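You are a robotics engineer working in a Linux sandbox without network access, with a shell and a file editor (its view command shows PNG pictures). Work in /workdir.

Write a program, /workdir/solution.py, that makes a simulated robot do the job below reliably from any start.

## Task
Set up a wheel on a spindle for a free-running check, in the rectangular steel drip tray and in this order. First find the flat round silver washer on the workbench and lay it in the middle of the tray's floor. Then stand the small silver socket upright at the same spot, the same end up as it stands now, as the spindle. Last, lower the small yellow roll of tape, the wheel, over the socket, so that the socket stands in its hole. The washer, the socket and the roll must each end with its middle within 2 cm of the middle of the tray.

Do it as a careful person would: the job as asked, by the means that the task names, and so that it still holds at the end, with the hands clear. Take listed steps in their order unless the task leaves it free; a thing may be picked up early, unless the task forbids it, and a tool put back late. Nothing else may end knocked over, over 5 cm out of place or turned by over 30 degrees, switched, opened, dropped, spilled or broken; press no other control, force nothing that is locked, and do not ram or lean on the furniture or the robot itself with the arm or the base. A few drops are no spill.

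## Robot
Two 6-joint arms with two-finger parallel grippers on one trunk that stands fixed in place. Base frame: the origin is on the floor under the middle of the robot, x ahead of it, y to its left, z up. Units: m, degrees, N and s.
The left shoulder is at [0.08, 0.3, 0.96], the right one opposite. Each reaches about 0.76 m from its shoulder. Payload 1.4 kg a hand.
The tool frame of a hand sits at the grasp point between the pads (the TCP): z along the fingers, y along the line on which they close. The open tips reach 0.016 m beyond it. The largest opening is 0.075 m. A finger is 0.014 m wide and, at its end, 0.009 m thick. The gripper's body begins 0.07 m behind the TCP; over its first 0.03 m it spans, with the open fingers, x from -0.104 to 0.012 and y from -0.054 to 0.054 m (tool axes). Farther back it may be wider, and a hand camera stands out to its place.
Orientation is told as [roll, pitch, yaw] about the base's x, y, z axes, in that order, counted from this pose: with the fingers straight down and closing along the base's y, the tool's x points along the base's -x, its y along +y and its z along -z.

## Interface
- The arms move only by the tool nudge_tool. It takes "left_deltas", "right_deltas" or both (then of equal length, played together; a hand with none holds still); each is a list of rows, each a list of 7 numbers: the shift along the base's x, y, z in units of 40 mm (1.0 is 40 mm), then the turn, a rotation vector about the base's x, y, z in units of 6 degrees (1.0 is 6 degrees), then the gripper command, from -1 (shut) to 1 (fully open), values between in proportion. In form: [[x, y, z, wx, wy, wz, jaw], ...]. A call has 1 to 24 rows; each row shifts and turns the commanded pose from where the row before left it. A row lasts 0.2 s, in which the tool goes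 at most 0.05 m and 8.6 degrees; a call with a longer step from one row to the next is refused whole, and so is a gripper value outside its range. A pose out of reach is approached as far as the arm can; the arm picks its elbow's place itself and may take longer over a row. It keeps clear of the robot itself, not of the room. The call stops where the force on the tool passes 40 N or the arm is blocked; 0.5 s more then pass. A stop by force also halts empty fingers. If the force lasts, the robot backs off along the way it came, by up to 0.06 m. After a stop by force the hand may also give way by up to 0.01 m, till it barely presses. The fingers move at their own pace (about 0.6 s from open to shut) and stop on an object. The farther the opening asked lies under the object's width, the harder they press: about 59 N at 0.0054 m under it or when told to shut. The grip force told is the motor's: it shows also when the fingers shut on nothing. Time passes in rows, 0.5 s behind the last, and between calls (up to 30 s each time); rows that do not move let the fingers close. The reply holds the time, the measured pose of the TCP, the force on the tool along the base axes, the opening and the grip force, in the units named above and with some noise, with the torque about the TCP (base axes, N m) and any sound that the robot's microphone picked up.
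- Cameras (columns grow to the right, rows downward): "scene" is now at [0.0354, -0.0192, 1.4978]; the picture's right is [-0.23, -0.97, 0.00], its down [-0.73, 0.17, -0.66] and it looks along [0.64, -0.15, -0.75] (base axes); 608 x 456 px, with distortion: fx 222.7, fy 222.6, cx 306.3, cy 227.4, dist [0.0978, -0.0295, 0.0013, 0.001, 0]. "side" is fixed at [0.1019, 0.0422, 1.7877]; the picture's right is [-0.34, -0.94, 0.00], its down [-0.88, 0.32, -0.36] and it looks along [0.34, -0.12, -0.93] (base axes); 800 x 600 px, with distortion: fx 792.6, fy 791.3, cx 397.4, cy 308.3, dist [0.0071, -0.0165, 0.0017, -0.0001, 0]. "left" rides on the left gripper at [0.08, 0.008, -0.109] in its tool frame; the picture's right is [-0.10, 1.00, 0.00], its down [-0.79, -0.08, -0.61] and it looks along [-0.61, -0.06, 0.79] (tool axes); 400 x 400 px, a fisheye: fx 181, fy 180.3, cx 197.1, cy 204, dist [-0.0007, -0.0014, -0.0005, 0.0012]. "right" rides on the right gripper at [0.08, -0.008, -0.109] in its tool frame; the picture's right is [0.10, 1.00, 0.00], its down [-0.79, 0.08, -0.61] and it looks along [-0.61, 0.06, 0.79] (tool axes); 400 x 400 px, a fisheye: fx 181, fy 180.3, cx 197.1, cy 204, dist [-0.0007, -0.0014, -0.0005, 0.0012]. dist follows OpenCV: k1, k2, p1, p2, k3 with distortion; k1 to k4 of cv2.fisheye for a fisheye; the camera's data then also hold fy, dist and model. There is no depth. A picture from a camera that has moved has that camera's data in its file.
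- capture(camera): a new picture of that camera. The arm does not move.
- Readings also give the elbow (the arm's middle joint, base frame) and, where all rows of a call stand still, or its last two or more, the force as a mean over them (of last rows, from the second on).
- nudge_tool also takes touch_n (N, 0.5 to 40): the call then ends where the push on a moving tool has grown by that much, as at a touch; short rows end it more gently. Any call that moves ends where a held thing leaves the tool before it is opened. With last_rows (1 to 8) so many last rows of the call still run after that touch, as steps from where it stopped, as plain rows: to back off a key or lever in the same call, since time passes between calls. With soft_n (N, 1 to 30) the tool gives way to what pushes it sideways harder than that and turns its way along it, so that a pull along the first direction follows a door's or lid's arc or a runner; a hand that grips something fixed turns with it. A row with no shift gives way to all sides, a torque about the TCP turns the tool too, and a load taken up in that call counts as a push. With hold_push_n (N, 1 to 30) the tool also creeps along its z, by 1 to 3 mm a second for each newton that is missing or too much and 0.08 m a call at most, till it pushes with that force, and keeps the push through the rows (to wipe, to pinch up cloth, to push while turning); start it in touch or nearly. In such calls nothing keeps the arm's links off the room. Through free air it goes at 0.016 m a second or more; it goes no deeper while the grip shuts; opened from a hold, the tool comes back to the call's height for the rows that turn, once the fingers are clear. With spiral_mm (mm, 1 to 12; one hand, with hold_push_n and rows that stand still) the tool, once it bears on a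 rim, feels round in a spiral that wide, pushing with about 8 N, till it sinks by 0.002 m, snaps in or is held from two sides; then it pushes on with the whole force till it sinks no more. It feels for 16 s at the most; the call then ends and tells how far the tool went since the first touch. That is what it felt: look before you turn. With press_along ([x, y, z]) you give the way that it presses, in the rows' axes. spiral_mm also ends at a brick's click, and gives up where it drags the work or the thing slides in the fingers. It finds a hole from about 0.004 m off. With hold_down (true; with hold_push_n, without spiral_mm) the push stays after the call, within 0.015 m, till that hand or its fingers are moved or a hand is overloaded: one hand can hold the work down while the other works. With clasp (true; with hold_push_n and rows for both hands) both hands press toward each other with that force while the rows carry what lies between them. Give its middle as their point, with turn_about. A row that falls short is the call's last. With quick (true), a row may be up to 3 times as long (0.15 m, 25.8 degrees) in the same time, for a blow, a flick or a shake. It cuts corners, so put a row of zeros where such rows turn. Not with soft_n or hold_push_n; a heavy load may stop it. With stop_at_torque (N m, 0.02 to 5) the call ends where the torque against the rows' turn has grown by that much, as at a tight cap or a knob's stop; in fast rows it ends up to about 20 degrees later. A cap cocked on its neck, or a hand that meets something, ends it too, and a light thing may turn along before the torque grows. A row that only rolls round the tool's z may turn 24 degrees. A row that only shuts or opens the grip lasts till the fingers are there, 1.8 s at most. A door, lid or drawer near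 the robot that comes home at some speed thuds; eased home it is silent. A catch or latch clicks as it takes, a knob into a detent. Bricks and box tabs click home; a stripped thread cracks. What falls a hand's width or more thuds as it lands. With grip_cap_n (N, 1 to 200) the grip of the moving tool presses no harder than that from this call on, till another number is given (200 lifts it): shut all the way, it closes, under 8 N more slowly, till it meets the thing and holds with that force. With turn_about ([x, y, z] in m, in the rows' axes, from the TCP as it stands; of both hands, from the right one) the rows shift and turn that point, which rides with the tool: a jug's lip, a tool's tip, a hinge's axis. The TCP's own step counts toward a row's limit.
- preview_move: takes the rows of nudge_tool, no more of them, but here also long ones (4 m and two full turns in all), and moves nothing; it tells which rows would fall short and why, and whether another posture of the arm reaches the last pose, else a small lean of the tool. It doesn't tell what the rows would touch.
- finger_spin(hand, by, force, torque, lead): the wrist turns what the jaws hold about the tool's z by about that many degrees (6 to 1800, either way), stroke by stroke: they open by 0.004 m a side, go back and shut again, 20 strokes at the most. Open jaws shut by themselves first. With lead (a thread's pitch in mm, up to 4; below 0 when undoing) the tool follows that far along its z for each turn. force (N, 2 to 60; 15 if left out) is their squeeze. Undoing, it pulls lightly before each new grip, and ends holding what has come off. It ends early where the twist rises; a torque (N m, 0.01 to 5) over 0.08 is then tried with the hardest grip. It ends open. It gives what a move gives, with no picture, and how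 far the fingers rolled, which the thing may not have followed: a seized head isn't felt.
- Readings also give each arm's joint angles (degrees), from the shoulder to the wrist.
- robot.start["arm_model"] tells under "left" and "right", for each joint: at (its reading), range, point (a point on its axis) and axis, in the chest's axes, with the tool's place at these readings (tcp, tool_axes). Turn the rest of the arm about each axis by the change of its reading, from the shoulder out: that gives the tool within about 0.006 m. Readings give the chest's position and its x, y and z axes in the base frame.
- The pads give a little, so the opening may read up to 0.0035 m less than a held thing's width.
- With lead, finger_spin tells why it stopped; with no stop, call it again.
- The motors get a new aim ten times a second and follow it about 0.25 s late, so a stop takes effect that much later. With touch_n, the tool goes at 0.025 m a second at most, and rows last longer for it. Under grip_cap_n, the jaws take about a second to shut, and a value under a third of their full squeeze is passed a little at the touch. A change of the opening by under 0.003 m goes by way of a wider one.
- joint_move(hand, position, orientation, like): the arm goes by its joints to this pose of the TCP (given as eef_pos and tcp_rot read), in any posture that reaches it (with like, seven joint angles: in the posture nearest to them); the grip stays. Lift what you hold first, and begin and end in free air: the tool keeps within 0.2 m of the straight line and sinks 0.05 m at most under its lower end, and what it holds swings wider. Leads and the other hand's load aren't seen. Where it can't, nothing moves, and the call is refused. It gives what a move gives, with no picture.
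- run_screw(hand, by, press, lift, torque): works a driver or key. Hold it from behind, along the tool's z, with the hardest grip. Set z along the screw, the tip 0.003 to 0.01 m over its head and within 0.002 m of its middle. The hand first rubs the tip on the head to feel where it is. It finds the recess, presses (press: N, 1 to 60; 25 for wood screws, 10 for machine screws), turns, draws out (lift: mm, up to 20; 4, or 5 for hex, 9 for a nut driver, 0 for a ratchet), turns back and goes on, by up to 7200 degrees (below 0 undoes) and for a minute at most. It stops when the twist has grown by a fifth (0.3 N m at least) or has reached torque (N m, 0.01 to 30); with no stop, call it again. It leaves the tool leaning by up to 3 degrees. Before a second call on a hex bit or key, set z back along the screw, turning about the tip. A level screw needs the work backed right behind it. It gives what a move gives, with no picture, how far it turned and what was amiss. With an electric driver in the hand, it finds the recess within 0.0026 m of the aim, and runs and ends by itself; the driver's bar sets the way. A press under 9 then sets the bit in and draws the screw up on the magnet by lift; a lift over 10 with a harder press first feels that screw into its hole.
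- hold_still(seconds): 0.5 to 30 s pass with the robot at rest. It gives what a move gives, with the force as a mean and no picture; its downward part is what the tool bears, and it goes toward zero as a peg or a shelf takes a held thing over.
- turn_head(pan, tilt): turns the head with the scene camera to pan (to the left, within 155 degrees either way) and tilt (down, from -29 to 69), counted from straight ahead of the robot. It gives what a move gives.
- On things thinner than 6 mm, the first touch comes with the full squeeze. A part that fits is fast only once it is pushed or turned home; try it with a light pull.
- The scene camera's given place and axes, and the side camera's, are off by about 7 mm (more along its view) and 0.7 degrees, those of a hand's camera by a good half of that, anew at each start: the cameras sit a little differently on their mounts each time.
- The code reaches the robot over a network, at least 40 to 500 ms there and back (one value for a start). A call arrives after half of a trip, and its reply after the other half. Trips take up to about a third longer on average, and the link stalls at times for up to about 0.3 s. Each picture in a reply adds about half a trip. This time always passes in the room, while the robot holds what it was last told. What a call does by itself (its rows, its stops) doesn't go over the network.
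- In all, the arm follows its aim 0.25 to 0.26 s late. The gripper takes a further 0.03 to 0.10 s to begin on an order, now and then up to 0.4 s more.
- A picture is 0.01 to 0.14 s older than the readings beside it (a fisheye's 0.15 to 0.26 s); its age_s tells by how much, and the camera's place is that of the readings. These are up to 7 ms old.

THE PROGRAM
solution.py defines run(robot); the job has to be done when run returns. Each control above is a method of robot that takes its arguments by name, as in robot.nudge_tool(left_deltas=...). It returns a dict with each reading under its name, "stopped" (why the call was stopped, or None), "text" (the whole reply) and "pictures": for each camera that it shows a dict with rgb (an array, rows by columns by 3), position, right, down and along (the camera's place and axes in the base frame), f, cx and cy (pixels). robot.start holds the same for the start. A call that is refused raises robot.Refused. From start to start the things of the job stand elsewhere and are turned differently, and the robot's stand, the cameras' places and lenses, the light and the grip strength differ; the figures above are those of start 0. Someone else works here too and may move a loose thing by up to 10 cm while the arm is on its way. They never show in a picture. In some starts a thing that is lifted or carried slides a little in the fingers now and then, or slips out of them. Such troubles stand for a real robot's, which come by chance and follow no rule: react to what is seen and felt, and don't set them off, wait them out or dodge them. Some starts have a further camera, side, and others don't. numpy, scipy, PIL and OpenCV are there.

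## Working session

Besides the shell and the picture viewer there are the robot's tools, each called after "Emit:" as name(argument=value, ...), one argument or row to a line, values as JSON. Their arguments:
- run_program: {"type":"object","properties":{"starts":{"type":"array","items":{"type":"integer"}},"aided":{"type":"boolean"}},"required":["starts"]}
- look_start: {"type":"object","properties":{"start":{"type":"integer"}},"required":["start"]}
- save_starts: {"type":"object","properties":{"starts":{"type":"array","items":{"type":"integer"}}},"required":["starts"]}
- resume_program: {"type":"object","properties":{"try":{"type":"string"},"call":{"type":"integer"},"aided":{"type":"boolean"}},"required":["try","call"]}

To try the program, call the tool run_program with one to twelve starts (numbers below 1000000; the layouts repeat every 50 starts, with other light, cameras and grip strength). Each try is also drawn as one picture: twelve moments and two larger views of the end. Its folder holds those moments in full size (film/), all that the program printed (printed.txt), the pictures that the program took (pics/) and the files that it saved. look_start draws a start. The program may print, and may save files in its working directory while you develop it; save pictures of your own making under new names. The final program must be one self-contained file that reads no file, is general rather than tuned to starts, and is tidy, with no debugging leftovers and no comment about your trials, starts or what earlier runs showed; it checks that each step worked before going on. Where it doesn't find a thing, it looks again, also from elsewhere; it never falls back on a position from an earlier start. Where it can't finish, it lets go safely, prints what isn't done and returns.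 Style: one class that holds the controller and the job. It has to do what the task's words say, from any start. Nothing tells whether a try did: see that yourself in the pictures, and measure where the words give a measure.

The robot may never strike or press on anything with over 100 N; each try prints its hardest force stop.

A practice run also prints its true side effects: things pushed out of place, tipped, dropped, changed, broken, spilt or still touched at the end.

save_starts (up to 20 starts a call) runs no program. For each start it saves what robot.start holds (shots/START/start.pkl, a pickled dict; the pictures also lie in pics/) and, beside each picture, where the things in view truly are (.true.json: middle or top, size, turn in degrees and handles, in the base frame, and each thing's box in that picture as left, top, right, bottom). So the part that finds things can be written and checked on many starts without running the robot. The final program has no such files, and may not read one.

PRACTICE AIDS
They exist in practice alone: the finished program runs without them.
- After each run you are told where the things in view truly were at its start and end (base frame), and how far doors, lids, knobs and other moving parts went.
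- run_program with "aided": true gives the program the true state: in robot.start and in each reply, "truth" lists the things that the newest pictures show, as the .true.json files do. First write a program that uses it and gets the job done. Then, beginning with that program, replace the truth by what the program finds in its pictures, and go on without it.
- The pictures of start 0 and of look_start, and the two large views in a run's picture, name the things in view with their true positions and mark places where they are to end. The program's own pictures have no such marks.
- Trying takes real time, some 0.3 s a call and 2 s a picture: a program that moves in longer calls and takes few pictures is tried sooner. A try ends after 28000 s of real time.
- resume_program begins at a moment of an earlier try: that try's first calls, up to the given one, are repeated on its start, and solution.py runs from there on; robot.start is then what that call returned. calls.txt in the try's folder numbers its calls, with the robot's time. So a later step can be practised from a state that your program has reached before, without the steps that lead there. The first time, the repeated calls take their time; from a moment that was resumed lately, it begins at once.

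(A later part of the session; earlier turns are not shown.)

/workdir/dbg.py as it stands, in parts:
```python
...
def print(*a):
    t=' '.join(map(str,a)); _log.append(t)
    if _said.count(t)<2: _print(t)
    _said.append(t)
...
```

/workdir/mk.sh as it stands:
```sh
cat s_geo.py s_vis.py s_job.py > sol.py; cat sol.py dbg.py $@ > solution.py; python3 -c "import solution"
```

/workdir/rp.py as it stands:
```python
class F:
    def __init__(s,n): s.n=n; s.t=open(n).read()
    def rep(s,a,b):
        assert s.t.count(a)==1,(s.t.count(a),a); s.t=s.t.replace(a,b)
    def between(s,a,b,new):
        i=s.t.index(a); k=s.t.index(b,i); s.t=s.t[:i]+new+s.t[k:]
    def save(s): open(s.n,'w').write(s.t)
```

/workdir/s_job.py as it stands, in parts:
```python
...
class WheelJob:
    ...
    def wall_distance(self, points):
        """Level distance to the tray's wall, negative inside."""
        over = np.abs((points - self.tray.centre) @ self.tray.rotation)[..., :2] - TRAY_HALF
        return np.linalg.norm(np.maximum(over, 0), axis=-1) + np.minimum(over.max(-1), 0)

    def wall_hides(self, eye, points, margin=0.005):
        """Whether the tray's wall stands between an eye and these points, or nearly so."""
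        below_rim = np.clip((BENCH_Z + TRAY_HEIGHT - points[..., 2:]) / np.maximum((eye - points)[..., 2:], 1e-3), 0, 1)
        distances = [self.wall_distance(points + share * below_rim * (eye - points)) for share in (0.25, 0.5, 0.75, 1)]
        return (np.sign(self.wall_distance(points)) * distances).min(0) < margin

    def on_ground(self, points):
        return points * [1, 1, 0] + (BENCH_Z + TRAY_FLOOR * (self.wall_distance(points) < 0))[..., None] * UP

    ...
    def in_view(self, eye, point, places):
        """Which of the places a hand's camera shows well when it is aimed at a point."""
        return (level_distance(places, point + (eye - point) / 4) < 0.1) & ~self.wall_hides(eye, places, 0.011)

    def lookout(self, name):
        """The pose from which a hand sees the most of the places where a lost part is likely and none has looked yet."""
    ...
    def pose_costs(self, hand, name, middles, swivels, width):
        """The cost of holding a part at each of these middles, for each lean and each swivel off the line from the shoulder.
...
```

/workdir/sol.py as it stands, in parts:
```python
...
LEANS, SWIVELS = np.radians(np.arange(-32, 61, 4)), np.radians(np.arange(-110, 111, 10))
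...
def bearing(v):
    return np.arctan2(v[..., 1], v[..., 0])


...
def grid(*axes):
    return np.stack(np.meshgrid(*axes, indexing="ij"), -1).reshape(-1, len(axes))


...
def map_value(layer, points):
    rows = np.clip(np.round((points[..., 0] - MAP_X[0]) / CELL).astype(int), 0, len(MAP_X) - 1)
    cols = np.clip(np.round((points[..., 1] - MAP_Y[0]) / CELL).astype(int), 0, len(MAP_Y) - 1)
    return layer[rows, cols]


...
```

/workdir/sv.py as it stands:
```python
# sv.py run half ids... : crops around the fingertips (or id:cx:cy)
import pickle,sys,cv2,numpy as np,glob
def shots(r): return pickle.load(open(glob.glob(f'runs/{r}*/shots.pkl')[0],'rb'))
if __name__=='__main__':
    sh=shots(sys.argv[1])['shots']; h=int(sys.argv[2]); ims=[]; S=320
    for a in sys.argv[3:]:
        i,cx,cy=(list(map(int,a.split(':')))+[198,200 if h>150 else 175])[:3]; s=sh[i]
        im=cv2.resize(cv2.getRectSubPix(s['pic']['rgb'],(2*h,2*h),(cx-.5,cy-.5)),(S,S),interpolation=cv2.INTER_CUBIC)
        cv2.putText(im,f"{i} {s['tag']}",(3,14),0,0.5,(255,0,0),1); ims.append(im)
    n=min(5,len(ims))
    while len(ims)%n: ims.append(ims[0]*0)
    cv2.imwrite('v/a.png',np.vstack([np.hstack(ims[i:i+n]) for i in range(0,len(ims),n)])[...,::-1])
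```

Emit:
run_program(
  starts=[273,323,373,423,279,329,276,326,230,280,224,274],
  aided=true,
)

```text
start 273: the program ran to its end; ended at 37 s after 15 calls; force stops 0; side effects: none; picture: runs/034_start273/film.png
truly, at the start (base frame, m): washer middle [0.647, -0.294, 0.851], turned 143.0 degrees; drip tray top [0.498, -0.204, 0.854], turned -91.0 degrees; socket middle [0.552, 0.017, 0.864], turned 27.0 degrees; insulating tape middle [0.451, 0.287, 0.859], turned 58.0 degrees; drip tray middle [0.498, -0.204, 0.875], turned -91.0 degrees; filter bowl middle [0.74, 0.275, 0.91], turned -90.0 degrees; sponge middle [0.74, 0.42, 0.866]; scouring pad middle [0.745, -0.355, 0.855]
truly, at the end (base frame, m): washer middle [0.647, -0.294, 0.851], turned 143.0 degrees; drip tray top [0.498, -0.204, 0.854], turned -91.0 degrees; socket middle [0.552, 0.017, 0.864], turned 27.0 degrees; insulating tape middle [0.451, 0.287, 0.859], turned 58.0 degrees; scouring pad middle [0.745, -0.355, 0.855]; metal sleeve middle [0.8, -0.225, 0.905], turned -88.0 degrees; drip tray middle [0.498, -0.204, 0.875], turned -91.0 degrees; metal sleeve middle [0.74, -0.135, 0.905], turned -78.0 degrees; metal sleeve middle [0.855, -0.14, 0.905], turned -98.0 degrees; sander trigger middle [0.951, -0.393, 0.902], turned to -0.0 degrees (shut 0.0, open 6.0); belt sander middle [0.869, -0.432, 0.868], turned -90.0 degrees; dust cap middle [0.77, -0.63, 0.858], turned -90.0 degrees; filter housing middle [0.805, 0.065, 0.995], turned -86.0 degrees; air hose middle [1.089, -0.307, 0.869]
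truly, parts that move: sander trigger turns from 0 (shut) to 6 (open) degrees: -0 at the start, -0 to -0 on the way, -0 at the end
Traceback (most recent call last):
  File "solution.py", line 1394, in run
    try: j.run()
         ~~~~~^^
  File "solution.py", line 1299, in run
    self.attempt(self.work)
    ~~~~~~~~~~~~^^^^^^^^^^^
  File "solution.py", line 1290, in attempt
    action(*arguments)
    ~~~~~~^^^^^^^^^^^^
  File "solution.py", line 1275, in work
    self.pick(name, route)
    ~~~~~~~~~^^^^^^^^^^^^^
  File "solution.py", line 1374, in pick
    def pick(s,n,*a): s.tag='pick '+n; super().pick(n,*a)
                                       ~~~~~~~~~~~~^^^^^^
  File "solution.py", line 1170, in pick
    measure()
    ~~~~~~~^^
  File "solution.py", line 1148, in measure
    if not self.follow(self.look(hand, touching), name):
           ~~~~~~~~~~~^^^^^^^^^^^^^^^^^^^^^^^^^^^^^^^^^
  File "solution.py", line 1353, in follow
    _q.clear(); r=super().follow(v,n); p=s.parts[n]
                  ~~~~~~~~~~~~~~^^^^^
  File "solution.py", line 961, in follow
    hidden = self.wall_hides(view["position"], part.middle - PARTS[name].height / 4 * UP, 0.003)
  File "solution.py", line 753, in wall_hides
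    return (np.sign(self.wall_distance(points)) * distances).min(0) < margin
            ~~~~~~~~~~~~~~~~~~~~~~~~~~~~~~~~~~~~^~~~~~~~~~~
TypeError: can't multiply sequence by non-int of type 'numpy.float64'

start 323: the program ran to its end; ended at 34 s after 17 calls; force stops 0; side effects: none; picture: runs/034_start323/film.png
truly, at the start (base frame, m): washer middle [0.647, -0.294, 0.851], turned 143.0 degrees; drip tray top [0.498, -0.204, 0.854], turned -91.0 degrees; socket middle [0.552, 0.017, 0.864], turned 27.0 degrees; insulating tape middle [0.451, 0.287, 0.859], turned 58.0 degrees; drip tray middle [0.498, -0.204, 0.875], turned -91.0 degrees; filter bowl middle [0.74, 0.275, 0.91], turned -90.0 degrees; sponge middle [0.74, 0.42, 0.866]; scouring pad middle [0.745, -0.355, 0.855]
truly, at the end (base frame, m): washer middle [0.647, -0.294, 0.851], turned 143.0 degrees; drip tray top [0.498, -0.204, 0.854], turned -91.0 degrees; socket middle [0.552, 0.017, 0.864], turned 27.0 degrees; insulating tape middle [0.451, 0.287, 0.859], turned 58.0 degrees; scouring pad middle [0.745, -0.355, 0.855]; drip tray middle [0.498, -0.204, 0.875], turned -91.0 degrees; metal sleeve middle [0.8, -0.225, 0.905], turned -88.0 degrees; metal sleeve middle [0.74, -0.135, 0.905], turned -78.0 degrees; metal sleeve middle [0.855, -0.14, 0.905], turned -98.0 degrees; sander trigger middle [0.951, -0.393, 0.902], turned to -0.0 degrees (shut 0.0, open 6.0); belt sander middle [0.869, -0.432, 0.868], turned -90.0 degrees; dust cap middle [0.77, -0.63, 0.858], turned -90.0 degrees; filter housing middle [0.805, 0.065, 0.995], turned -86.0 degrees; air hose middle [1.089, -0.307, 0.869]
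truly, parts that move: sander trigger turns from 0 (shut) to 6 (open) degrees: -0 at the start, -0 to -0 on the way, -0 at the end
Traceback (most recent call last):
  File "solution.py", line 1394, in run
    try: j.run()
         ~~~~~^^
  File "solution.py", line 1299, in run
    self.attempt(self.work)
    ~~~~~~~~~~~~^^^^^^^^^^^
  File "solution.py", line 1290, in attempt
    action(*arguments)
    ~~~~~~^^^^^^^^^^^^
  File "solution.py", line 1275, in work
    self.pick(name, route)
    ~~~~~~~~~^^^^^^^^^^^^^
  File "solution.py", line 1374, in pick
    def pick(s,n,*a): s.tag='pick '+n; super().pick(n,*a)
                                       ~~~~~~~~~~~~^^^^^^
  File "solution.py", line 1170, in pick
    measure()
    ~~~~~~~^^
  File "solution.py", line 1148, in measure
    if not self.follow(self.look(hand, touching), name):
           ~~~~~~~~~~~^^^^^^^^^^^^^^^^^^^^^^^^^^^^^^^^^
  File "solution.py", line 1353, in follow
    _q.clear(); r=super().follow(v,n); p=s.parts[n]
                  ~~~~~~~~~~~~~~^^^^^
  File "solution.py", line 961, in follow
    hidden = self.wall_hides(view["position"], part.middle - PARTS[name].height / 4 * UP, 0.003)
  File "solution.py", line 753, in wall_hides
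    return (np.sign(self.wall_distance(points)) * distances).min(0) < margin
            ~~~~~~~~~~~~~~~~~~~~~~~~~~~~~~~~~~~~^~~~~~~~~~~
TypeError: can't multiply sequence by non-int of type 'numpy.float64'

start 373: the program ran to its end; ended at 66 s after 25 calls; force stops 0; side effects: none; picture: runs/034_start373/film.png
truly, at the start (base frame, m): washer middle [0.647, -0.294, 0.851], turned 143.0 degrees; drip tray top [0.498, -0.204, 0.854], turned -91.0 degrees; socket middle [0.552, 0.017, 0.864], turned 27.0 degrees; insulating tape middle [0.451, 0.287, 0.859], turned 58.0 degrees; drip tray middle [0.498, -0.204, 0.875], turned -91.0 degrees; filter bowl middle [0.74, 0.275, 0.91], turned -90.0 degrees; sponge middle [0.74, 0.42, 0.866]; scouring pad middle [0.745, -0.355, 0.855]
truly, at the end (base frame, m): washer middle [0.647, -0.294, 0.851], turned 143.0 degrees; drip tray top [0.498, -0.204, 0.854], turned -91.0 degrees; socket middle [0.552, 0.017, 0.864], turned 27.0 degrees; insulating tape middle [0.451, 0.287, 0.859], turned 58.0 degrees; scouring pad middle [0.745, -0.355, 0.855]; metal sleeve middle [0.8, -0.225, 0.905], turned -88.0 degrees; drip tray middle [0.498, -0.204, 0.875], turned -91.0 degrees; metal sleeve middle [0.74, -0.135, 0.905], turned -78.0 degrees; metal sleeve middle [0.855, -0.14, 0.905], turned -98.0 degrees; sander trigger middle [0.951, -0.393, 0.902], turned to -0.0 degrees (shut 0.0, open 6.0); belt sander middle [0.869, -0.432, 0.868], turned -90.0 degrees; dust cap middle [0.77, -0.63, 0.858], turned -90.0 degrees; filter housing middle [0.805, 0.065, 0.995], turned -86.0 degrees; air hose middle [1.089, -0.307, 0.869]
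truly, parts that move: sander trigger turns from 0 (shut) to 6 (open) degrees: -0 at the start, -0 to -0 on the way, -0 at the end
Setback: the washer has not been found yet.
Traceback (most recent call last):
  File "solution.py", line 1394, in run
    try: j.run()
         ~~~~~^^
  File "solution.py", line 1299, in run
    self.attempt(self.work)
    ~~~~~~~~~~~~^^^^^^^^^^^
  File "solution.py", line 1290, in attempt
    action(*arguments)
    ~~~~~~^^^^^^^^^^^^
  File "solution.py", line 1275, in work
    self.pick(name, route)
    ~~~~~~~~~^^^^^^^^^^^^^
  File "solution.py", line 1374, in pick
    def pick(s,n,*a): s.tag='pick '+n; super().pick(n,*a)
                                       ~~~~~~~~~~~~^^^^^^
  File "solution.py", line 1170, in pick
    measure()
    ~~~~~~~^^
  File "solution.py", line 1148, in measure
    if not self.follow(self.look(hand, touching), name):
           ~~~~~~~~~~~^^^^^^^^^^^^^^^^^^^^^^^^^^^^^^^^^
  File "solution.py", line 1353, in follow
    _q.clear(); r=super().follow(v,n); p=s.parts[n]
                  ~~~~~~~~~~~~~~^^^^^
  File "solution.py", line 961, in follow
    hidden = self.wall_hides(view["position"], part.middle - PARTS[name].height / 4 * UP, 0.003)
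  File "solution.py", line 753, in wall_hides
    return (np.sign(self.wall_distance(points)) * distances).min(0) < margin
            ~~~~~~~~~~~~~~~~~~~~~~~~~~~~~~~~~~~~^~~~~~~~~~~
TypeError: can't multiply sequence by non-int of type 'numpy.float64'

start 423: the program ran to its end; ended at 34 s after 16 calls; force stops 0; side effects: none; picture: runs/034_start423/film.png
truly, at the start (base frame, m): washer middle [0.647, -0.294, 0.851], turned 143.0 degrees; drip tray top [0.498, -0.204, 0.854], turned -91.0 degrees; socket middle [0.552, 0.017, 0.864], turned 27.0 degrees; insulating tape middle [0.451, 0.287, 0.859], turned 58.0 degrees; drip tray middle [0.498, -0.204, 0.875], turned -91.0 degrees; filter bowl middle [0.74, 0.275, 0.91], turned -90.0 degrees; sponge middle [0.74, 0.42, 0.866]; scouring pad middle [0.745, -0.355, 0.855]
truly, at the end (base frame, m): washer middle [0.615, -0.378, 0.851], turned 150.0 degrees; drip tray top [0.498, -0.204, 0.854], turned -91.0 degrees; socket middle [0.552, 0.017, 0.864], turned 27.0 degrees; insulating tape middle [0.451, 0.287, 0.859], turned 58.0 degrees; scouring pad middle [0.745, -0.355, 0.855]; drip tray middle [0.498, -0.204, 0.875], turned -91.0 degrees; metal sleeve middle [0.8, -0.225, 0.905], turned -88.0 degrees; metal sleeve middle [0.74, -0.135, 0.905], turned -78.0 degrees; metal sleeve middle [0.855, -0.14, 0.905], turned -98.0 degrees; sander trigger middle [0.951, -0.393, 0.902], turned to -0.0 degrees (shut 0.0, open 6.0); belt sander middle [0.869, -0.432, 0.868], turned -90.0 degrees; dust cap middle [0.77, -0.63, 0.858], turned -90.0 degrees; filter housing middle [0.805, 0.065, 0.995], turned -86.0 degrees; air hose middle [1.089, -0.307, 0.869]
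truly, parts that move: sander trigger turns from 0 (shut) to 6 (open) degrees: -0 at the start, -0 to -0 on the way, -0 at the end
Traceback (most recent call last):
  File "solution.py", line 1394, in run
    try: j.run()
         ~~~~~^^
  File "solution.py", line 1299, in run
    self.attempt(self.work)
    ~~~~~~~~~~~~^^^^^^^^^^^
  File "solution.py", line 1290, in attempt
    action(*arguments)
    ~~~~~~^^^^^^^^^^^^
  File "solution.py", line 1275, in work
    self.pick(name, route)
    ~~~~~~~~~^^^^^^^^^^^^^
  File "solution.py", line 1374, in pick
    def pick(s,n,*a): s.tag='pick '+n; super().pick(n,*a)
                                       ~~~~~~~~~~~~^^^^^^
  File "solution.py", line 1170, in pick
    measure()
    ~~~~~~~^^
  File "solution.py", line 1148, in measure
    if not self.follow(self.look(hand, touching), name):
           ~~~~~~~~~~~^^^^^^^^^^^^^^^^^^^^^^^^^^^^^^^^^
  File "solution.py", line 1353, in follow
    _q.clear(); r=super().follow(v,n); p=s.parts[n]
                  ~~~~~~~~~~~~~~^^^^^
  File "solution.py", line 961, in follow
    hidden = self.wall_hides(view["position"], part.middle - PARTS[name].height / 4 * UP, 0.003)
  File "solution.py", line 753, in wall_hides
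    return (np.sign(self.wall_distance(points)) * distances).min(0) < margin
            ~~~~~~~~~~~~~~~~~~~~~~~~~~~~~~~~~~~~^~~~~~~~~~~
TypeError: can't multiply sequence by non-int of type 'numpy.float64'

start 279: the program ran to its end; ended at 30 s after 14 calls; force stops 0; side effects: none; picture: runs/034_start279/film.png
truly, at the start (base frame, m): washer middle [0.647, -0.333, 0.851], turned -147.0 degrees; drip tray top [0.521, -0.068, 0.854], turned -70.0 degrees; socket middle [0.58, 0.273, 0.864], turned 120.0 degrees; insulating tape middle [0.472, 0.295, 0.859], turned -41.0 degrees; drip tray middle [0.521, -0.068, 0.875], turned -70.0 degrees; filter bowl middle [0.74, 0.275, 0.91], turned -90.0 degrees; scouring pad middle [0.745, -0.355, 0.855]; sponge middle [0.74, 0.42, 0.866]; metal sleeve middle [0.74, -0.135, 0.905], turned -78.0 degrees; metal sleeve middle [0.8, -0.225, 0.905], turned -88.0 degrees
truly, at the end (base frame, m): washer middle [0.647, -0.333, 0.851], turned -147.0 degrees; drip tray top [0.521, -0.068, 0.854], turned -70.0 degrees; socket middle [0.58, 0.273, 0.864], turned 120.0 degrees; insulating tape middle [0.472, 0.295, 0.859], turned -41.0 degrees; scouring pad middle [0.745, -0.355, 0.855]; metal sleeve middle [0.8, -0.225, 0.905], turned -88.0 degrees; metal sleeve middle [0.74, -0.135, 0.905], turned -78.0 degrees; metal sleeve middle [0.855, -0.14, 0.905], turned -98.0 degrees; drip tray middle [0.521, -0.068, 0.875], turned -70.0 degrees; belt sander middle [0.869, -0.432, 0.868], turned -90.0 degrees; sander trigger middle [0.951, -0.393, 0.902], turned to -0.0 degrees (shut 0.0, open 6.0); dust cap middle [0.77, -0.63, 0.858], turned -90.0 degrees; filter housing middle [0.805, 0.065, 0.995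], turned -86.0 degrees
truly, parts that move: sander trigger turns from 0 (shut) to 6 (open) degrees: -0 at the start, -0 to -0 on the way, -0 at the end
Traceback (most recent call last):
  File "solution.py", line 1394, in run
    try: j.run()
         ~~~~~^^
  File "solution.py", line 1299, in run
    self.attempt(self.work)
    ~~~~~~~~~~~~^^^^^^^^^^^
  File "solution.py", line 1290, in attempt
    action(*arguments)
    ~~~~~~^^^^^^^^^^^^
  File "solution.py", line 1275, in work
    self.pick(name, route)
    ~~~~~~~~~^^^^^^^^^^^^^
  File "solution.py", line 1374, in pick
    def pick(s,n,*a): s.tag='pick '+n; super().pick(n,*a)
                                       ~~~~~~~~~~~~^^^^^^
  File "solution.py", line 1170, in pick
    measure()
    ~~~~~~~^^
  File "solution.py", line 1148, in measure
    if not self.follow(self.look(hand, touching), name):
           ~~~~~~~~~~~^^^^^^^^^^^^^^^^^^^^^^^^^^^^^^^^^
  File "solution.py", line 1353, in follow
    _q.clear(); r=super().follow(v,n); p=s.parts[n]
                  ~~~~~~~~~~~~~~^^^^^
  File "solution.py", line 961, in follow
    hidden = self.wall_hides(view["position"], part.middle - PARTS[name].height / 4 * UP, 0.003)
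  File "solution.py", line 753, in wall_hides
    return (np.sign(self.wall_distance(points)) * distances).min(0) < margin
            ~~~~~~~~~~~~~~~~~~~~~~~~~~~~~~~~~~~~^~~~~~~~~~~
TypeError: can't multiply sequence by non-int of type 'numpy.float64'

start 329: the program ran to its end; ended at 33 s after 15 calls; force stops 0; side effects: none; picture: runs/034_start329/film.png
truly, at the start (base frame, m): washer middle [0.647, -0.333, 0.851], turned -147.0 degrees; drip tray top [0.521, -0.068, 0.854], turned -70.0 degrees; socket middle [0.58, 0.273, 0.864], turned 120.0 degrees; insulating tape middle [0.472, 0.295, 0.859], turned -41.0 degrees; drip tray middle [0.521, -0.068, 0.875], turned -70.0 degrees; filter bowl middle [0.74, 0.275, 0.91], turned -90.0 degrees; scouring pad middle [0.745, -0.355, 0.855]; sponge middle [0.74, 0.42, 0.866]; metal sleeve middle [0.74, -0.135, 0.905], turned -78.0 degrees; metal sleeve middle [0.8, -0.225, 0.905], turned -88.0 degrees
truly, at the end (base frame, m): washer middle [0.647, -0.333, 0.851], turned -147.0 degrees; drip tray top [0.521, -0.068, 0.854], turned -70.0 degrees; socket middle [0.58, 0.273, 0.864], turned 120.0 degrees; insulating tape middle [0.472, 0.295, 0.859], turned -41.0 degrees; scouring pad middle [0.745, -0.355, 0.855]; metal sleeve middle [0.8, -0.225, 0.905], turned -88.0 degrees; metal sleeve middle [0.74, -0.135, 0.905], turned -78.0 degrees; metal sleeve middle [0.855, -0.14, 0.905], turned -98.0 degrees; drip tray middle [0.521, -0.068, 0.875], turned -70.0 degrees; belt sander middle [0.869, -0.432, 0.868], turned -90.0 degrees; sander trigger middle [0.951, -0.393, 0.902], turned to -0.0 degrees (shut 0.0, open 6.0); dust cap middle [0.77, -0.63, 0.858], turned -90.0 degrees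; filter housing middle [0.805, 0.065, 0.995], turned -86.0 degrees; air hose middle [1.089, -0.307, 0.869]
truly, parts that move: sander trigger turns from 0 (shut) to 6 (open) degrees: -0 at the start, -0 to -0 on the way, -0 at the end
Traceback (most recent call last):
  File "solution.py", line 1394, in run
    try: j.run()
         ~~~~~^^
  File "solution.py", line 1299, in run
    self.attempt(self.work)
    ~~~~~~~~~~~~^^^^^^^^^^^
  File "solution.py", line 1290, in attempt
    action(*arguments)
    ~~~~~~^^^^^^^^^^^^
  File "solution.py", line 1275, in work
    self.pick(name, route)
    ~~~~~~~~~^^^^^^^^^^^^^
  File "solution.py", line 1374, in pick
    def pick(s,n,*a): s.tag='pick '+n; super().pick(n,*a)
                                       ~~~~~~~~~~~~^^^^^^
  File "solution.py", line 1170, in pick
    measure()
    ~~~~~~~^^
  File "solution.py", line 1148, in measure
    if not self.follow(self.look(hand, touching), name):
           ~~~~~~~~~~~^^^^^^^^^^^^^^^^^^^^^^^^^^^^^^^^^
  File "solution.py", line 1353, in follow
    _q.clear(); r=super().follow(v,n); p=s.parts[n]
                  ~~~~~~~~~~~~~~^^^^^
  File "solution.py", line 961, in follow
    hidden = self.wall_hides(view["position"], part.middle - PARTS[name].height / 4 * UP, 0.003)
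  File "solution.py", line 753, in wall_hides
    return (np.sign(self.wall_distance(points)) * distances).min(0) < margin
            ~~~~~~~~~~~~~~~~~~~~~~~~~~~~~~~~~~~~^~~~~~~~~~~
TypeError: can't multiply sequence by non-int of type 'numpy.float64'

start 276: the program ran to its end; ended at 32 s after 16 calls; force stops 0; side effects: none; picture: runs/034_start276/film.png
truly, at the start (base frame, m): washer middle [0.656, -0.312, 0.851], turned 166.0 degrees; drip tray top [0.514, -0.094, 0.854], turned -89.0 degrees; socket middle [0.572, 0.229, 0.864], turned 132.0 degrees; insulating tape middle [0.506, 0.116, 0.859], turned 71.0 degrees; drip tray middle [0.514, -0.094, 0.875], turned -89.0 degrees; filter bowl middle [0.74, 0.275, 0.91], turned -90.0 degrees; scouring pad middle [0.745, -0.355, 0.855]; sponge middle [0.74, 0.42, 0.866]; metal sleeve middle [0.74, -0.135, 0.905], turned -78.0 degrees; metal sleeve middle [0.8, -0.225, 0.905], turned -88.0 degrees
truly, at the end (base frame, m): washer middle [0.656, -0.312, 0.851], turned 166.0 degrees; drip tray top [0.514, -0.094, 0.854], turned -89.0 degrees; socket middle [0.572, 0.229, 0.864], turned 132.0 degrees; insulating tape middle [0.506, 0.116, 0.859], turned 71.0 degrees; scouring pad middle [0.745, -0.355, 0.855]; metal sleeve middle [0.8, -0.225, 0.905], turned -88.0 degrees; metal sleeve middle [0.74, -0.135, 0.905], turned -78.0 degrees; drip tray middle [0.514, -0.094, 0.875], turned -89.0 degrees; metal sleeve middle [0.855, -0.14, 0.905], turned -98.0 degrees; belt sander middle [0.869, -0.432, 0.868], turned -90.0 degrees; sander trigger middle [0.951, -0.393, 0.902], turned to -0.0 degrees (shut 0.0, open 6.0); dust cap middle [0.77, -0.63, 0.858], turned -90.0 degrees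; filter housing middle [0.805, 0.065, 0.995], turned -86.0 degrees; air hose middle [1.089, -0.307, 0.869]
truly, parts that move: sander trigger turns from 0 (shut) to 6 (open) degrees: -0 at the start, -0 to -0 on the way, -0 at the end
Traceback (most recent call last):
  File "solution.py", line 1394, in run
    try: j.run()
         ~~~~~^^
  File "solution.py", line 1299, in run
    self.attempt(self.work)
    ~~~~~~~~~~~~^^^^^^^^^^^
  File "solution.py", line 1290, in attempt
    action(*arguments)
    ~~~~~~^^^^^^^^^^^^
  File "solution.py", line 1275, in work
    self.pick(name, route)
    ~~~~~~~~~^^^^^^^^^^^^^
  File "solution.py", line 1374, in pick
    def pick(s,n,*a): s.tag='pick '+n; super().pick(n,*a)
                                       ~~~~~~~~~~~~^^^^^^
  File "solution.py", line 1170, in pick
    measure()
    ~~~~~~~^^
  File "solution.py", line 1148, in measure
    if not self.follow(self.look(hand, touching), name):
           ~~~~~~~~~~~^^^^^^^^^^^^^^^^^^^^^^^^^^^^^^^^^
  File "solution.py", line 1353, in follow
    _q.clear(); r=super().follow(v,n); p=s.parts[n]
                  ~~~~~~~~~~~~~~^^^^^
  File "solution.py", line 961, in follow
    hidden = self.wall_hides(view["position"], part.middle - PARTS[name].height / 4 * UP, 0.003)
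  File "solution.py", line 753, in wall_hides
    return (np.sign(self.wall_distance(points)) * distances).min(0) < margin
            ~~~~~~~~~~~~~~~~~~~~~~~~~~~~~~~~~~~~^~~~~~~~~~~
TypeError: can't multiply sequence by non-int of type 'numpy.float64'

start 326: the program ran to its end; ended at 32 s after 15 calls; force stops 0; side effects: none; picture: runs/034_start326/film.png
truly, at the start (base frame, m): washer middle [0.656, -0.312, 0.851], turned 166.0 degrees; drip tray top [0.514, -0.094, 0.854], turned -89.0 degrees; socket middle [0.572, 0.229, 0.864], turned 132.0 degrees; insulating tape middle [0.506, 0.116, 0.859], turned 71.0 degrees; drip tray middle [0.514, -0.094, 0.875], turned -89.0 degrees; filter bowl middle [0.74, 0.275, 0.91], turned -90.0 degrees; scouring pad middle [0.745, -0.355, 0.855]; sponge middle [0.74, 0.42, 0.866]; metal sleeve middle [0.74, -0.135, 0.905], turned -78.0 degrees; metal sleeve middle [0.8, -0.225, 0.905], turned -88.0 degrees
truly, at the end (base frame, m): washer middle [0.656, -0.312, 0.851], turned 166.0 degrees; drip tray top [0.514, -0.094, 0.854], turned -89.0 degrees; socket middle [0.572, 0.229, 0.864], turned 132.0 degrees; insulating tape middle [0.506, 0.116, 0.859], turned 71.0 degrees; scouring pad middle [0.745, -0.355, 0.855]; metal sleeve middle [0.8, -0.225, 0.905], turned -88.0 degrees; metal sleeve middle [0.74, -0.135, 0.905], turned -78.0 degrees; drip tray middle [0.514, -0.094, 0.875], turned -89.0 degrees; metal sleeve middle [0.855, -0.14, 0.905], turned -98.0 degrees; belt sander middle [0.869, -0.432, 0.868], turned -90.0 degrees; sander trigger middle [0.951, -0.393, 0.902], turned to -0.0 degrees (shut 0.0, open 6.0); dust cap middle [0.77, -0.63, 0.858], turned -90.0 degrees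; filter housing middle [0.805, 0.065, 0.995], turned -86.0 degrees; air hose middle [1.089, -0.307, 0.869]
truly, parts that move: sander trigger turns from 0 (shut) to 6 (open) degrees: -0 at the start, -0 to -0 on the way, -0 at the end
Traceback (most recent call last):
  File "solution.py", line 1394, in run
    try: j.run()
         ~~~~~^^
  File "solution.py", line 1299, in run
    self.attempt(self.work)
    ~~~~~~~~~~~~^^^^^^^^^^^
  File "solution.py", line 1290, in attempt
    action(*arguments)
    ~~~~~~^^^^^^^^^^^^
  File "solution.py", line 1275, in work
    self.pick(name, route)
    ~~~~~~~~~^^^^^^^^^^^^^
  File "solution.py", line 1374, in pick
    def pick(s,n,*a): s.tag='pick '+n; super().pick(n,*a)
                                       ~~~~~~~~~~~~^^^^^^
  File "solution.py", line 1170, in pick
    measure()
    ~~~~~~~^^
  File "solution.py", line 1148, in measure
    if not self.follow(self.look(hand, touching), name):
           ~~~~~~~~~~~^^^^^^^^^^^^^^^^^^^^^^^^^^^^^^^^^
  File "solution.py", line 1353, in follow
    _q.clear(); r=super().follow(v,n); p=s.parts[n]
                  ~~~~~~~~~~~~~~^^^^^
  File "solution.py", line 961, in follow
    hidden = self.wall_hides(view["position"], part.middle - PARTS[name].height / 4 * UP, 0.003)
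  File "solution.py", line 753, in wall_hides
    return (np.sign(self.wall_distance(points)) * distances).min(0) < margin
            ~~~~~~~~~~~~~~~~~~~~~~~~~~~~~~~~~~~~^~~~~~~~~~~
TypeError: can't multiply sequence by non-int of type 'numpy.float64'

start 230: the program ran to its end; ended at 28 s after 14 calls; force stops 0; side effects: none; picture: runs/034_start230/film.png
truly, at the start (base frame, m): washer middle [0.661, -0.37, 0.851], turned 154.0 degrees; drip tray top [0.54, -0.1, 0.854], turned -90.0 degrees; socket middle [0.645, 0.068, 0.864], turned -84.0 degrees; insulating tape middle [0.585, 0.244, 0.859], turned 165.0 degrees; filter bowl middle [0.74, 0.275, 0.91], turned -90.0 degrees; sponge middle [0.74, 0.42, 0.866]; drip tray middle [0.54, -0.1, 0.875], turned -90.0 degrees
truly, at the end (base frame, m): washer middle [0.661, -0.37, 0.851], turned 154.0 degrees; drip tray top [0.54, -0.1, 0.854], turned -90.0 degrees; socket middle [0.645, 0.068, 0.864], turned -84.0 degrees; insulating tape middle [0.585, 0.244, 0.859], turned 165.0 degrees; scouring pad middle [0.745, -0.355, 0.855]; metal sleeve middle [0.8, -0.225, 0.905], turned -88.0 degrees; metal sleeve middle [0.74, -0.135, 0.905], turned -78.0 degrees; belt sander middle [0.869, -0.432, 0.868], turned -90.0 degrees; dust cap middle [0.77, -0.63, 0.858], turned -90.0 degrees; sander trigger middle [0.951, -0.393, 0.902], turned to -0.0 degrees (shut 0.0, open 6.0); drip tray middle [0.54, -0.1, 0.875], turned -90.0 degrees; metal sleeve middle [0.855, -0.14, 0.905], turned -98.0 degrees; air hose middle [1.089, -0.307, 0.869]
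truly, parts that move: sander trigger turns from 0 (shut) to 6 (open) degrees: -0 at the start, -0 to -0 on the way, -0 at the end
Traceback (most recent call last):
  File "solution.py", line 1394, in run
    try: j.run()
         ~~~~~^^
  File "solution.py", line 1299, in run
    self.attempt(self.work)
    ~~~~~~~~~~~~^^^^^^^^^^^
  File "solution.py", line 1290, in attempt
    action(*arguments)
    ~~~~~~^^^^^^^^^^^^
  File "solution.py", line 1275, in work
    self.pick(name, route)
    ~~~~~~~~~^^^^^^^^^^^^^
  File "solution.py", line 1374, in pick
    def pick(s,n,*a): s.tag='pick '+n; super().pick(n,*a)
                                       ~~~~~~~~~~~~^^^^^^
  File "solution.py", line 1170, in pick
    measure()
    ~~~~~~~^^
  File "solution.py", line 1148, in measure
    if not self.follow(self.look(hand, touching), name):
           ~~~~~~~~~~~^^^^^^^^^^^^^^^^^^^^^^^^^^^^^^^^^
  File "solution.py", line 1353, in follow
    _q.clear(); r=super().follow(v,n); p=s.parts[n]
                  ~~~~~~~~~~~~~~^^^^^
  File "solution.py", line 961, in follow
    hidden = self.wall_hides(view["position"], part.middle - PARTS[name].height / 4 * UP, 0.003)
  File "solution.py", line 753, in wall_hides
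    return (np.sign(self.wall_distance(points)) * distances).min(0) < margin
            ~~~~~~~~~~~~~~~~~~~~~~~~~~~~~~~~~~~~^~~~~~~~~~~
TypeError: can't multiply sequence by non-int of type 'numpy.float64'

start 280: the program ran to its end; ended at 30 s after 15 calls; force stops 0; side effects: none; picture: runs/034_start280/film.png
truly, at the start (base frame, m): washer middle [0.661, -0.37, 0.851], turned 154.0 degrees; drip tray top [0.54, -0.1, 0.854], turned -90.0 degrees; socket middle [0.645, 0.068, 0.864], turned -84.0 degrees; insulating tape middle [0.585, 0.244, 0.859], turned 165.0 degrees; filter bowl middle [0.74, 0.275, 0.91], turned -90.0 degrees; sponge middle [0.74, 0.42, 0.866]; drip tray middle [0.54, -0.1, 0.875], turned -90.0 degrees
truly, at the end (base frame, m): washer middle [0.661, -0.37, 0.851], turned 154.0 degrees; drip tray top [0.54, -0.1, 0.854], turned -90.0 degrees; socket middle [0.645, 0.068, 0.864], turned -84.0 degrees; insulating tape middle [0.585, 0.244, 0.859], turned 165.0 degrees; scouring pad middle [0.745, -0.355, 0.855]; metal sleeve middle [0.8, -0.225, 0.905], turned -88.0 degrees; metal sleeve middle [0.74, -0.135, 0.905], turned -78.0 degrees; dust cap middle [0.77, -0.63, 0.858], turned -90.0 degrees; belt sander middle [0.869, -0.432, 0.868], turned -90.0 degrees; drip tray middle [0.54, -0.1, 0.875], turned -90.0 degrees; sander trigger middle [0.951, -0.393, 0.902], turned to -0.0 degrees (shut 0.0, open 6.0); metal sleeve middle [0.855, -0.14, 0.905], turned -98.0 degrees; air hose middle [1.089, -0.307, 0.869]
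truly, parts that move: sander trigger turns from 0 (shut) to 6 (open) degrees: -0 at the start, -0 to -0 on the way, -0 at the end
Traceback (most recent call last):
  File "solution.py", line 1394, in run
    try: j.run()
         ~~~~~^^
  File "solution.py", line 1299, in run
    self.attempt(self.work)
    ~~~~~~~~~~~~^^^^^^^^^^^
  File "solution.py", line 1290, in attempt
    action(*arguments)
    ~~~~~~^^^^^^^^^^^^
  File "solution.py", line 1275, in work
    self.pick(name, route)
    ~~~~~~~~~^^^^^^^^^^^^^
  File "solution.py", line 1374, in pick
    def pick(s,n,*a): s.tag='pick '+n; super().pick(n,*a)
                                       ~~~~~~~~~~~~^^^^^^
  File "solution.py", line 1170, in pick
    measure()
    ~~~~~~~^^
  File "solution.py", line 1148, in measure
    if not self.follow(self.look(hand, touching), name):
           ~~~~~~~~~~~^^^^^^^^^^^^^^^^^^^^^^^^^^^^^^^^^
  File "solution.py", line 1353, in follow
    _q.clear(); r=super().follow(v,n); p=s.parts[n]
                  ~~~~~~~~~~~~~~^^^^^
  File "solution.py", line 961, in follow
    hidden = self.wall_hides(view["position"], part.middle - PARTS[name].height / 4 * UP, 0.003)
  File "solution.py", line 753, in wall_hides
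    return (np.sign(self.wall_distance(points)) * distances).min(0) < margin
            ~~~~~~~~~~~~~~~~~~~~~~~~~~~~~~~~~~~~^~~~~~~~~~~
TypeError: can't multiply sequence by non-int of type 'numpy.float64'

start 224: the program ran to its end; ended at 27 s after 14 calls; force stops 0; side effects: none; picture: runs/034_start224/film.png
truly, at the start (base frame, m): washer middle [0.616, -0.372, 0.851], turned 95.0 degrees; drip tray top [0.536, -0.119, 0.854], turned -90.0 degrees; socket middle [0.713, 0.274, 0.864], turned -130.0 degrees; insulating tape middle [0.499, 0.294, 0.859], turned 133.0 degrees; drip tray middle [0.536, -0.119, 0.875], turned -90.0 degrees; filter bowl middle [0.79, 0.325, 0.91], turned -90.0 degrees; sponge middle [0.79, 0.47, 0.866]
truly, at the end (base frame, m): washer middle [0.616, -0.372, 0.851], turned 95.0 degrees; drip tray top [0.536, -0.119, 0.854], turned -90.0 degrees; socket middle [0.713, 0.274, 0.864], turned -130.0 degrees; insulating tape middle [0.499, 0.294, 0.859], turned 133.0 degrees; scouring pad middle [0.795, -0.305, 0.855]; drip tray middle [0.536, -0.119, 0.875], turned -90.0 degrees; dust cap middle [0.82, -0.58, 0.858], turned -90.0 degrees; metal sleeve middle [0.85, -0.175, 0.905], turned -88.0 degrees; metal sleeve middle [0.79, -0.085, 0.905], turned -78.0 degrees; belt sander middle [0.919, -0.382, 0.868], turned -90.0 degrees; sander trigger middle [1.001, -0.343, 0.902], turned to -0.0 degrees (shut 0.0, open 6.0); metal sleeve middle [0.905, -0.09, 0.905], turned -98.0 degrees
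truly, parts that move: sander trigger turns from 0 (shut) to 6 (open) degrees: -0 at the start, -0 to -0 on the way, -0 at the end
Traceback (most recent call last):
  File "solution.py", line 1394, in run
    try: j.run()
         ~~~~~^^
  File "solution.py", line 1299, in run
    self.attempt(self.work)
    ~~~~~~~~~~~~^^^^^^^^^^^
  File "solution.py", line 1290, in attempt
    action(*arguments)
    ~~~~~~^^^^^^^^^^^^
  File "solution.py", line 1275, in work
    self.pick(name, route)
    ~~~~~~~~~^^^^^^^^^^^^^
  File "solution.py", line 1374, in pick
    def pick(s,n,*a): s.tag='pick '+n; super().pick(n,*a)
                                       ~~~~~~~~~~~~^^^^^^
  File "solution.py", line 1170, in pick
    measure()
    ~~~~~~~^^
  File "solution.py", line 1148, in measure
    if not self.follow(self.look(hand, touching), name):
           ~~~~~~~~~~~^^^^^^^^^^^^^^^^^^^^^^^^^^^^^^^^^
  File "solution.py", line 1353, in follow
    _q.clear(); r=super().follow(v,n); p=s.parts[n]
                  ~~~~~~~~~~~~~~^^^^^
  File "solution.py", line 961, in follow
    hidden = self.wall_hides(view["position"], part.middle - PARTS[name].height / 4 * UP, 0.003)
  File "solution.py", line 753, in wall_hides
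    return (np.sign(self.wall_distance(points)) * distances).min(0) < margin
            ~~~~~~~~~~~~~~~~~~~~~~~~~~~~~~~~~~~~^~~~~~~~~~~
TypeError: can't multiply sequence by non-int of type 'numpy.float64'

start 274: the program ran to its end; ended at 33 s after 16 calls; force stops 0; side effects: none; picture: runs/034_start274/film.png
truly, at the start (base frame, m): washer middle [0.616, -0.372, 0.851], turned 95.0 degrees; drip tray top [0.536, -0.119, 0.854], turned -90.0 degrees; socket middle [0.713, 0.274, 0.864], turned -130.0 degrees; insulating tape middle [0.499, 0.294, 0.859], turned 133.0 degrees; drip tray middle [0.536, -0.119, 0.875], turned -90.0 degrees; filter bowl middle [0.79, 0.325, 0.91], turned -90.0 degrees; sponge middle [0.79, 0.47, 0.866]
truly, at the end (base frame, m): washer middle [0.585, -0.419, 0.851], turned 86.0 degrees; drip tray top [0.536, -0.119, 0.854], turned -90.0 degrees; socket middle [0.713, 0.274, 0.864], turned -130.0 degrees; insulating tape middle [0.499, 0.294, 0.859], turned 133.0 degrees; scouring pad middle [0.795, -0.305, 0.855]; drip tray middle [0.536, -0.119, 0.875], turned -90.0 degrees; dust cap middle [0.82, -0.58, 0.858], turned -90.0 degrees; metal sleeve middle [0.85, -0.175, 0.905], turned -88.0 degrees; metal sleeve middle [0.79, -0.085, 0.905], turned -78.0 degrees; belt sander middle [0.919, -0.382, 0.868], turned -90.0 degrees; sander trigger middle [1.001, -0.343, 0.902], turned to -0.0 degrees (shut 0.0, open 6.0); metal sleeve middle [0.905, -0.09, 0.905], turned -98.0 degrees
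truly, parts that move: sander trigger turns from 0 (shut) to 6 (open) degrees: -0 at the start, -0 to -0 on the way, -0 at the end
Traceback (most recent call last):
  File "solution.py", line 1394, in run
    try: j.run()
         ~~~~~^^
  File "solution.py", line 1299, in run
    self.attempt(self.work)
    ~~~~~~~~~~~~^^^^^^^^^^^
  File "solution.py", line 1290, in attempt
    action(*arguments)
    ~~~~~~^^^^^^^^^^^^
  File "solution.py", line 1275, in work
    self.pick(name, route)
    ~~~~~~~~~^^^^^^^^^^^^^
  File "solution.py", line 1374, in pick
    def pick(s,n,*a): s.tag='pick '+n; super().pick(n,*a)
                                       ~~~~~~~~~~~~^^^^^^
  File "solution.py", line 1170, in pick
    measure()
    ~~~~~~~^^
  File "solution.py", line 1148, in measure
    if not self.follow(self.look(hand, touching), name):
           ~~~~~~~~~~~^^^^^^^^^^^^^^^^^^^^^^^^^^^^^^^^^
  File "solution.py", line 1353, in follow
    _q.clear(); r=super().follow(v,n); p=s.parts[n]
                  ~~~~~~~~~~~~~~^^^^^
  File "solution.py", line 961, in follow
    hidden = self.wall_hides(view["position"], part.middle - PARTS[name].height / 4 * UP, 0.003)
  File "solution.py", line 753, in wall_hides
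    return (np.sign(self.wall_distance(points)) * distances).min(0) < margin
            ~~~~~~~~~~~~~~~~~~~~~~~~~~~~~~~~~~~~^~~~~~~~~~~
TypeError: can't multiply sequence by non-int of type 'numpy.float64'
```

```bash
cd /workdir && rm -rf runs/034_*/pics runs/034_*/shots.pkl; python3 - <<'EOF'
from rp import F
j=F('s_job.py')
j.rep('''        return (np.sign(self.wall_distance(points)) * distances).min(0) < margin
''','''        return (np.array(distances) * np.sign(self.wall_distance(points))).min(0) < margin
''')
j.save()
EOF
sh mk.sh; cat > q2.py <<'EOF'
import sys,time,numpy as np,sol as S,cm
from sv import shots
for a in sys.argv[1:]:
    i=[k for k,d in enumerate(cm.D) if d[0].endswith('start'+a)][0]
    j,v=cm.job(i); s=shots('032_start226')['shots'][1]; j.arms=s['after']['arms']; j.tried_axes=[]; j.searched={n:[] for n in S.PARTS}; j.parts.pop('washer',None)
    j.robot.start={'pictures':{'scene':cm.D[i][1]}}; j.wall_hides(np.array([.3,0,1.]),j.tray.centre)
    print(a,j.tray.centre.round(3),np.degrees(S.bearing(j.tray.rotation[:,0])).round())
    xs,ys=np.arange(.18,-.14,-.025),np.arange(.2,-.21,-.025)
    P=j.on_ground(j.tray.centre+S.grid(xs,ys,[0])); first=np.full(len(P),-1)
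    for k in range(20):
        L=j.lookout('washer'); e=L.tcp+L.axes@j.arms[L.hand].lens; j.searched['washer'].append((e,L.point))
        first[(first<0)&j.in_view(e,L.point,P)]=k
    w=np.abs(j.wall_distance(P))<0.012
    for r,m in zip(first.reshape(len(xs),-1),w.reshape(len(xs),-1)): print(' '.join(' #' if b else ' .' if x<0 else '%2d'%x for x,b in zip(r,m)))
EOF
python3 q2.py 73
```

```text
73 [ 0.511 -0.199  0.85 ] 89.0
 6  6  6  6  .  .  .  .  .  .  .  .  .  . 11  5  5
 6  6  6  6  .  .  .  .  .  .  .  .  . 11  5  5  5
 6  6  6  6  .  .  .  .  .  .  .  .  . 11  5  5  5
 6  6  #  #  #  #  #  #  #  #  #  #  #  #  #  5  5
 6  6  # 16  2  2  2  2  2  2  2 17 17 17  #  5  5
 6  6  # 16  2  2  2  2  2  2  2  4  4  4  #  1  1
 3  3  #  2  2  2  0  0  0  0  2  4  1  4  #  1  1
 3  3  #  2  2  0  0  0  0  0  0  4  1  4  #  1  1
 3  3  # 16  0  0  0  0  0  0  0  0  1  4  #  1  1
 3  3  # 10  0  0  0  0  0  0  0  0  1  4  #  1  1
 3  3  # 10  0  0  0  0  0  0  0  0  1  4  #  1  1
 3  3  #  #  #  #  #  #  #  #  #  #  #  #  #  1  1
 3  3  3  3 10  0  0  0  0  0  0  7  7  7  7  1  1
```

```bash
cd /workdir && cat > q4.py <<'EOF'
import sys,time,numpy as np,sol as S,cm
from sv import shots
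np.set_printoptions(precision=0,suppress=True,linewidth=200)
i=[k for k,d in enumerate(cm.D) if d[0].endswith('start73')][0]
j,v=cm.job(i); s=shots('032_start226')['shots'][1]; j.arms=s['after']['arms']; j.tried_axes=[]; j.parts.pop('washer',None)
print(np.degrees(S.SWIVELS[1::2]))
for x in(.565,.59,.62,.655):
  for y in(-.3,-.2):
    p=j.on_ground(np.array([[x,y,0]]))
    for up in (S.HOVER,):
        c=j.pose_costs('right','washer',p+up*S.UP,S.SWIVELS[1::2],.024)[0]
        print(x,y,'room %.3f'%S.map_value(j.room,p)[0],c.min(0).clip(0,99),np.degrees(S.LEANS[c.argmin(0)]))
EOF
python3 q4.py
```

```text
[-100.  -80.  -60.  -40.  -20.    0.   20.   40.   60.   80.  100.]
0.565 -0.3 room 0.125 [99. 99.  5.  2.  1.  1.  1.  2.  5. 99. 99.] [-32. -32.  52.  40.  36.  36.  36.  40.  52. -32. -32.]
0.565 -0.2 room 0.148 [99. 99.  6.  2.  1.  1.  1.  2.  6. 99. 99.] [-32. -32.  56.  40.  36.  36.  36.  44.  52. -32. -32.]
0.59 -0.3 room 0.100 [99. 99.  7.  3.  1.  1.  1.  3.  7. 99. 99.] [-32. -32.  60.  44.  40.  40.  40.  44.  60. -32. -32.]
0.59 -0.2 room 0.128 [99. 99.  8.  3.  1.  1.  1.  3.  9. 99. 99.] [-32. -32.  56.  48.  40.  40.  40.  48.  56. -32. -32.]
0.62 -0.3 room 0.070 [99. 99. 10.  3.  2.  1.  2.  3. 10. 99. 99.] [-32. -32.  60.  52.  44.  44.  44.  52.  60. -32. -32.]
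0.62 -0.2 room 0.106 [99. 99. 16.  4.  2.  1.  2.  4. 21. 99. 99.] [-32. -32.  60.  52.  48.  44.  48.  52.  60. -32. -32.]
0.655 -0.3 room 0.035 [99. 99. 99.  6.  3.  3.  4.  6. 99. 99. 99.] [-32. -32. -32.  60.  52.  52.  52.  60. -32. -32. -32.]
0.655 -0.2 room 0.078 [99. 99. 99.  5.  3.  2.  3.  7. 99. 99. 99.] [-32. -32. -32.  60.  52.  52.  56.  56. -32. -32. -32.]
```

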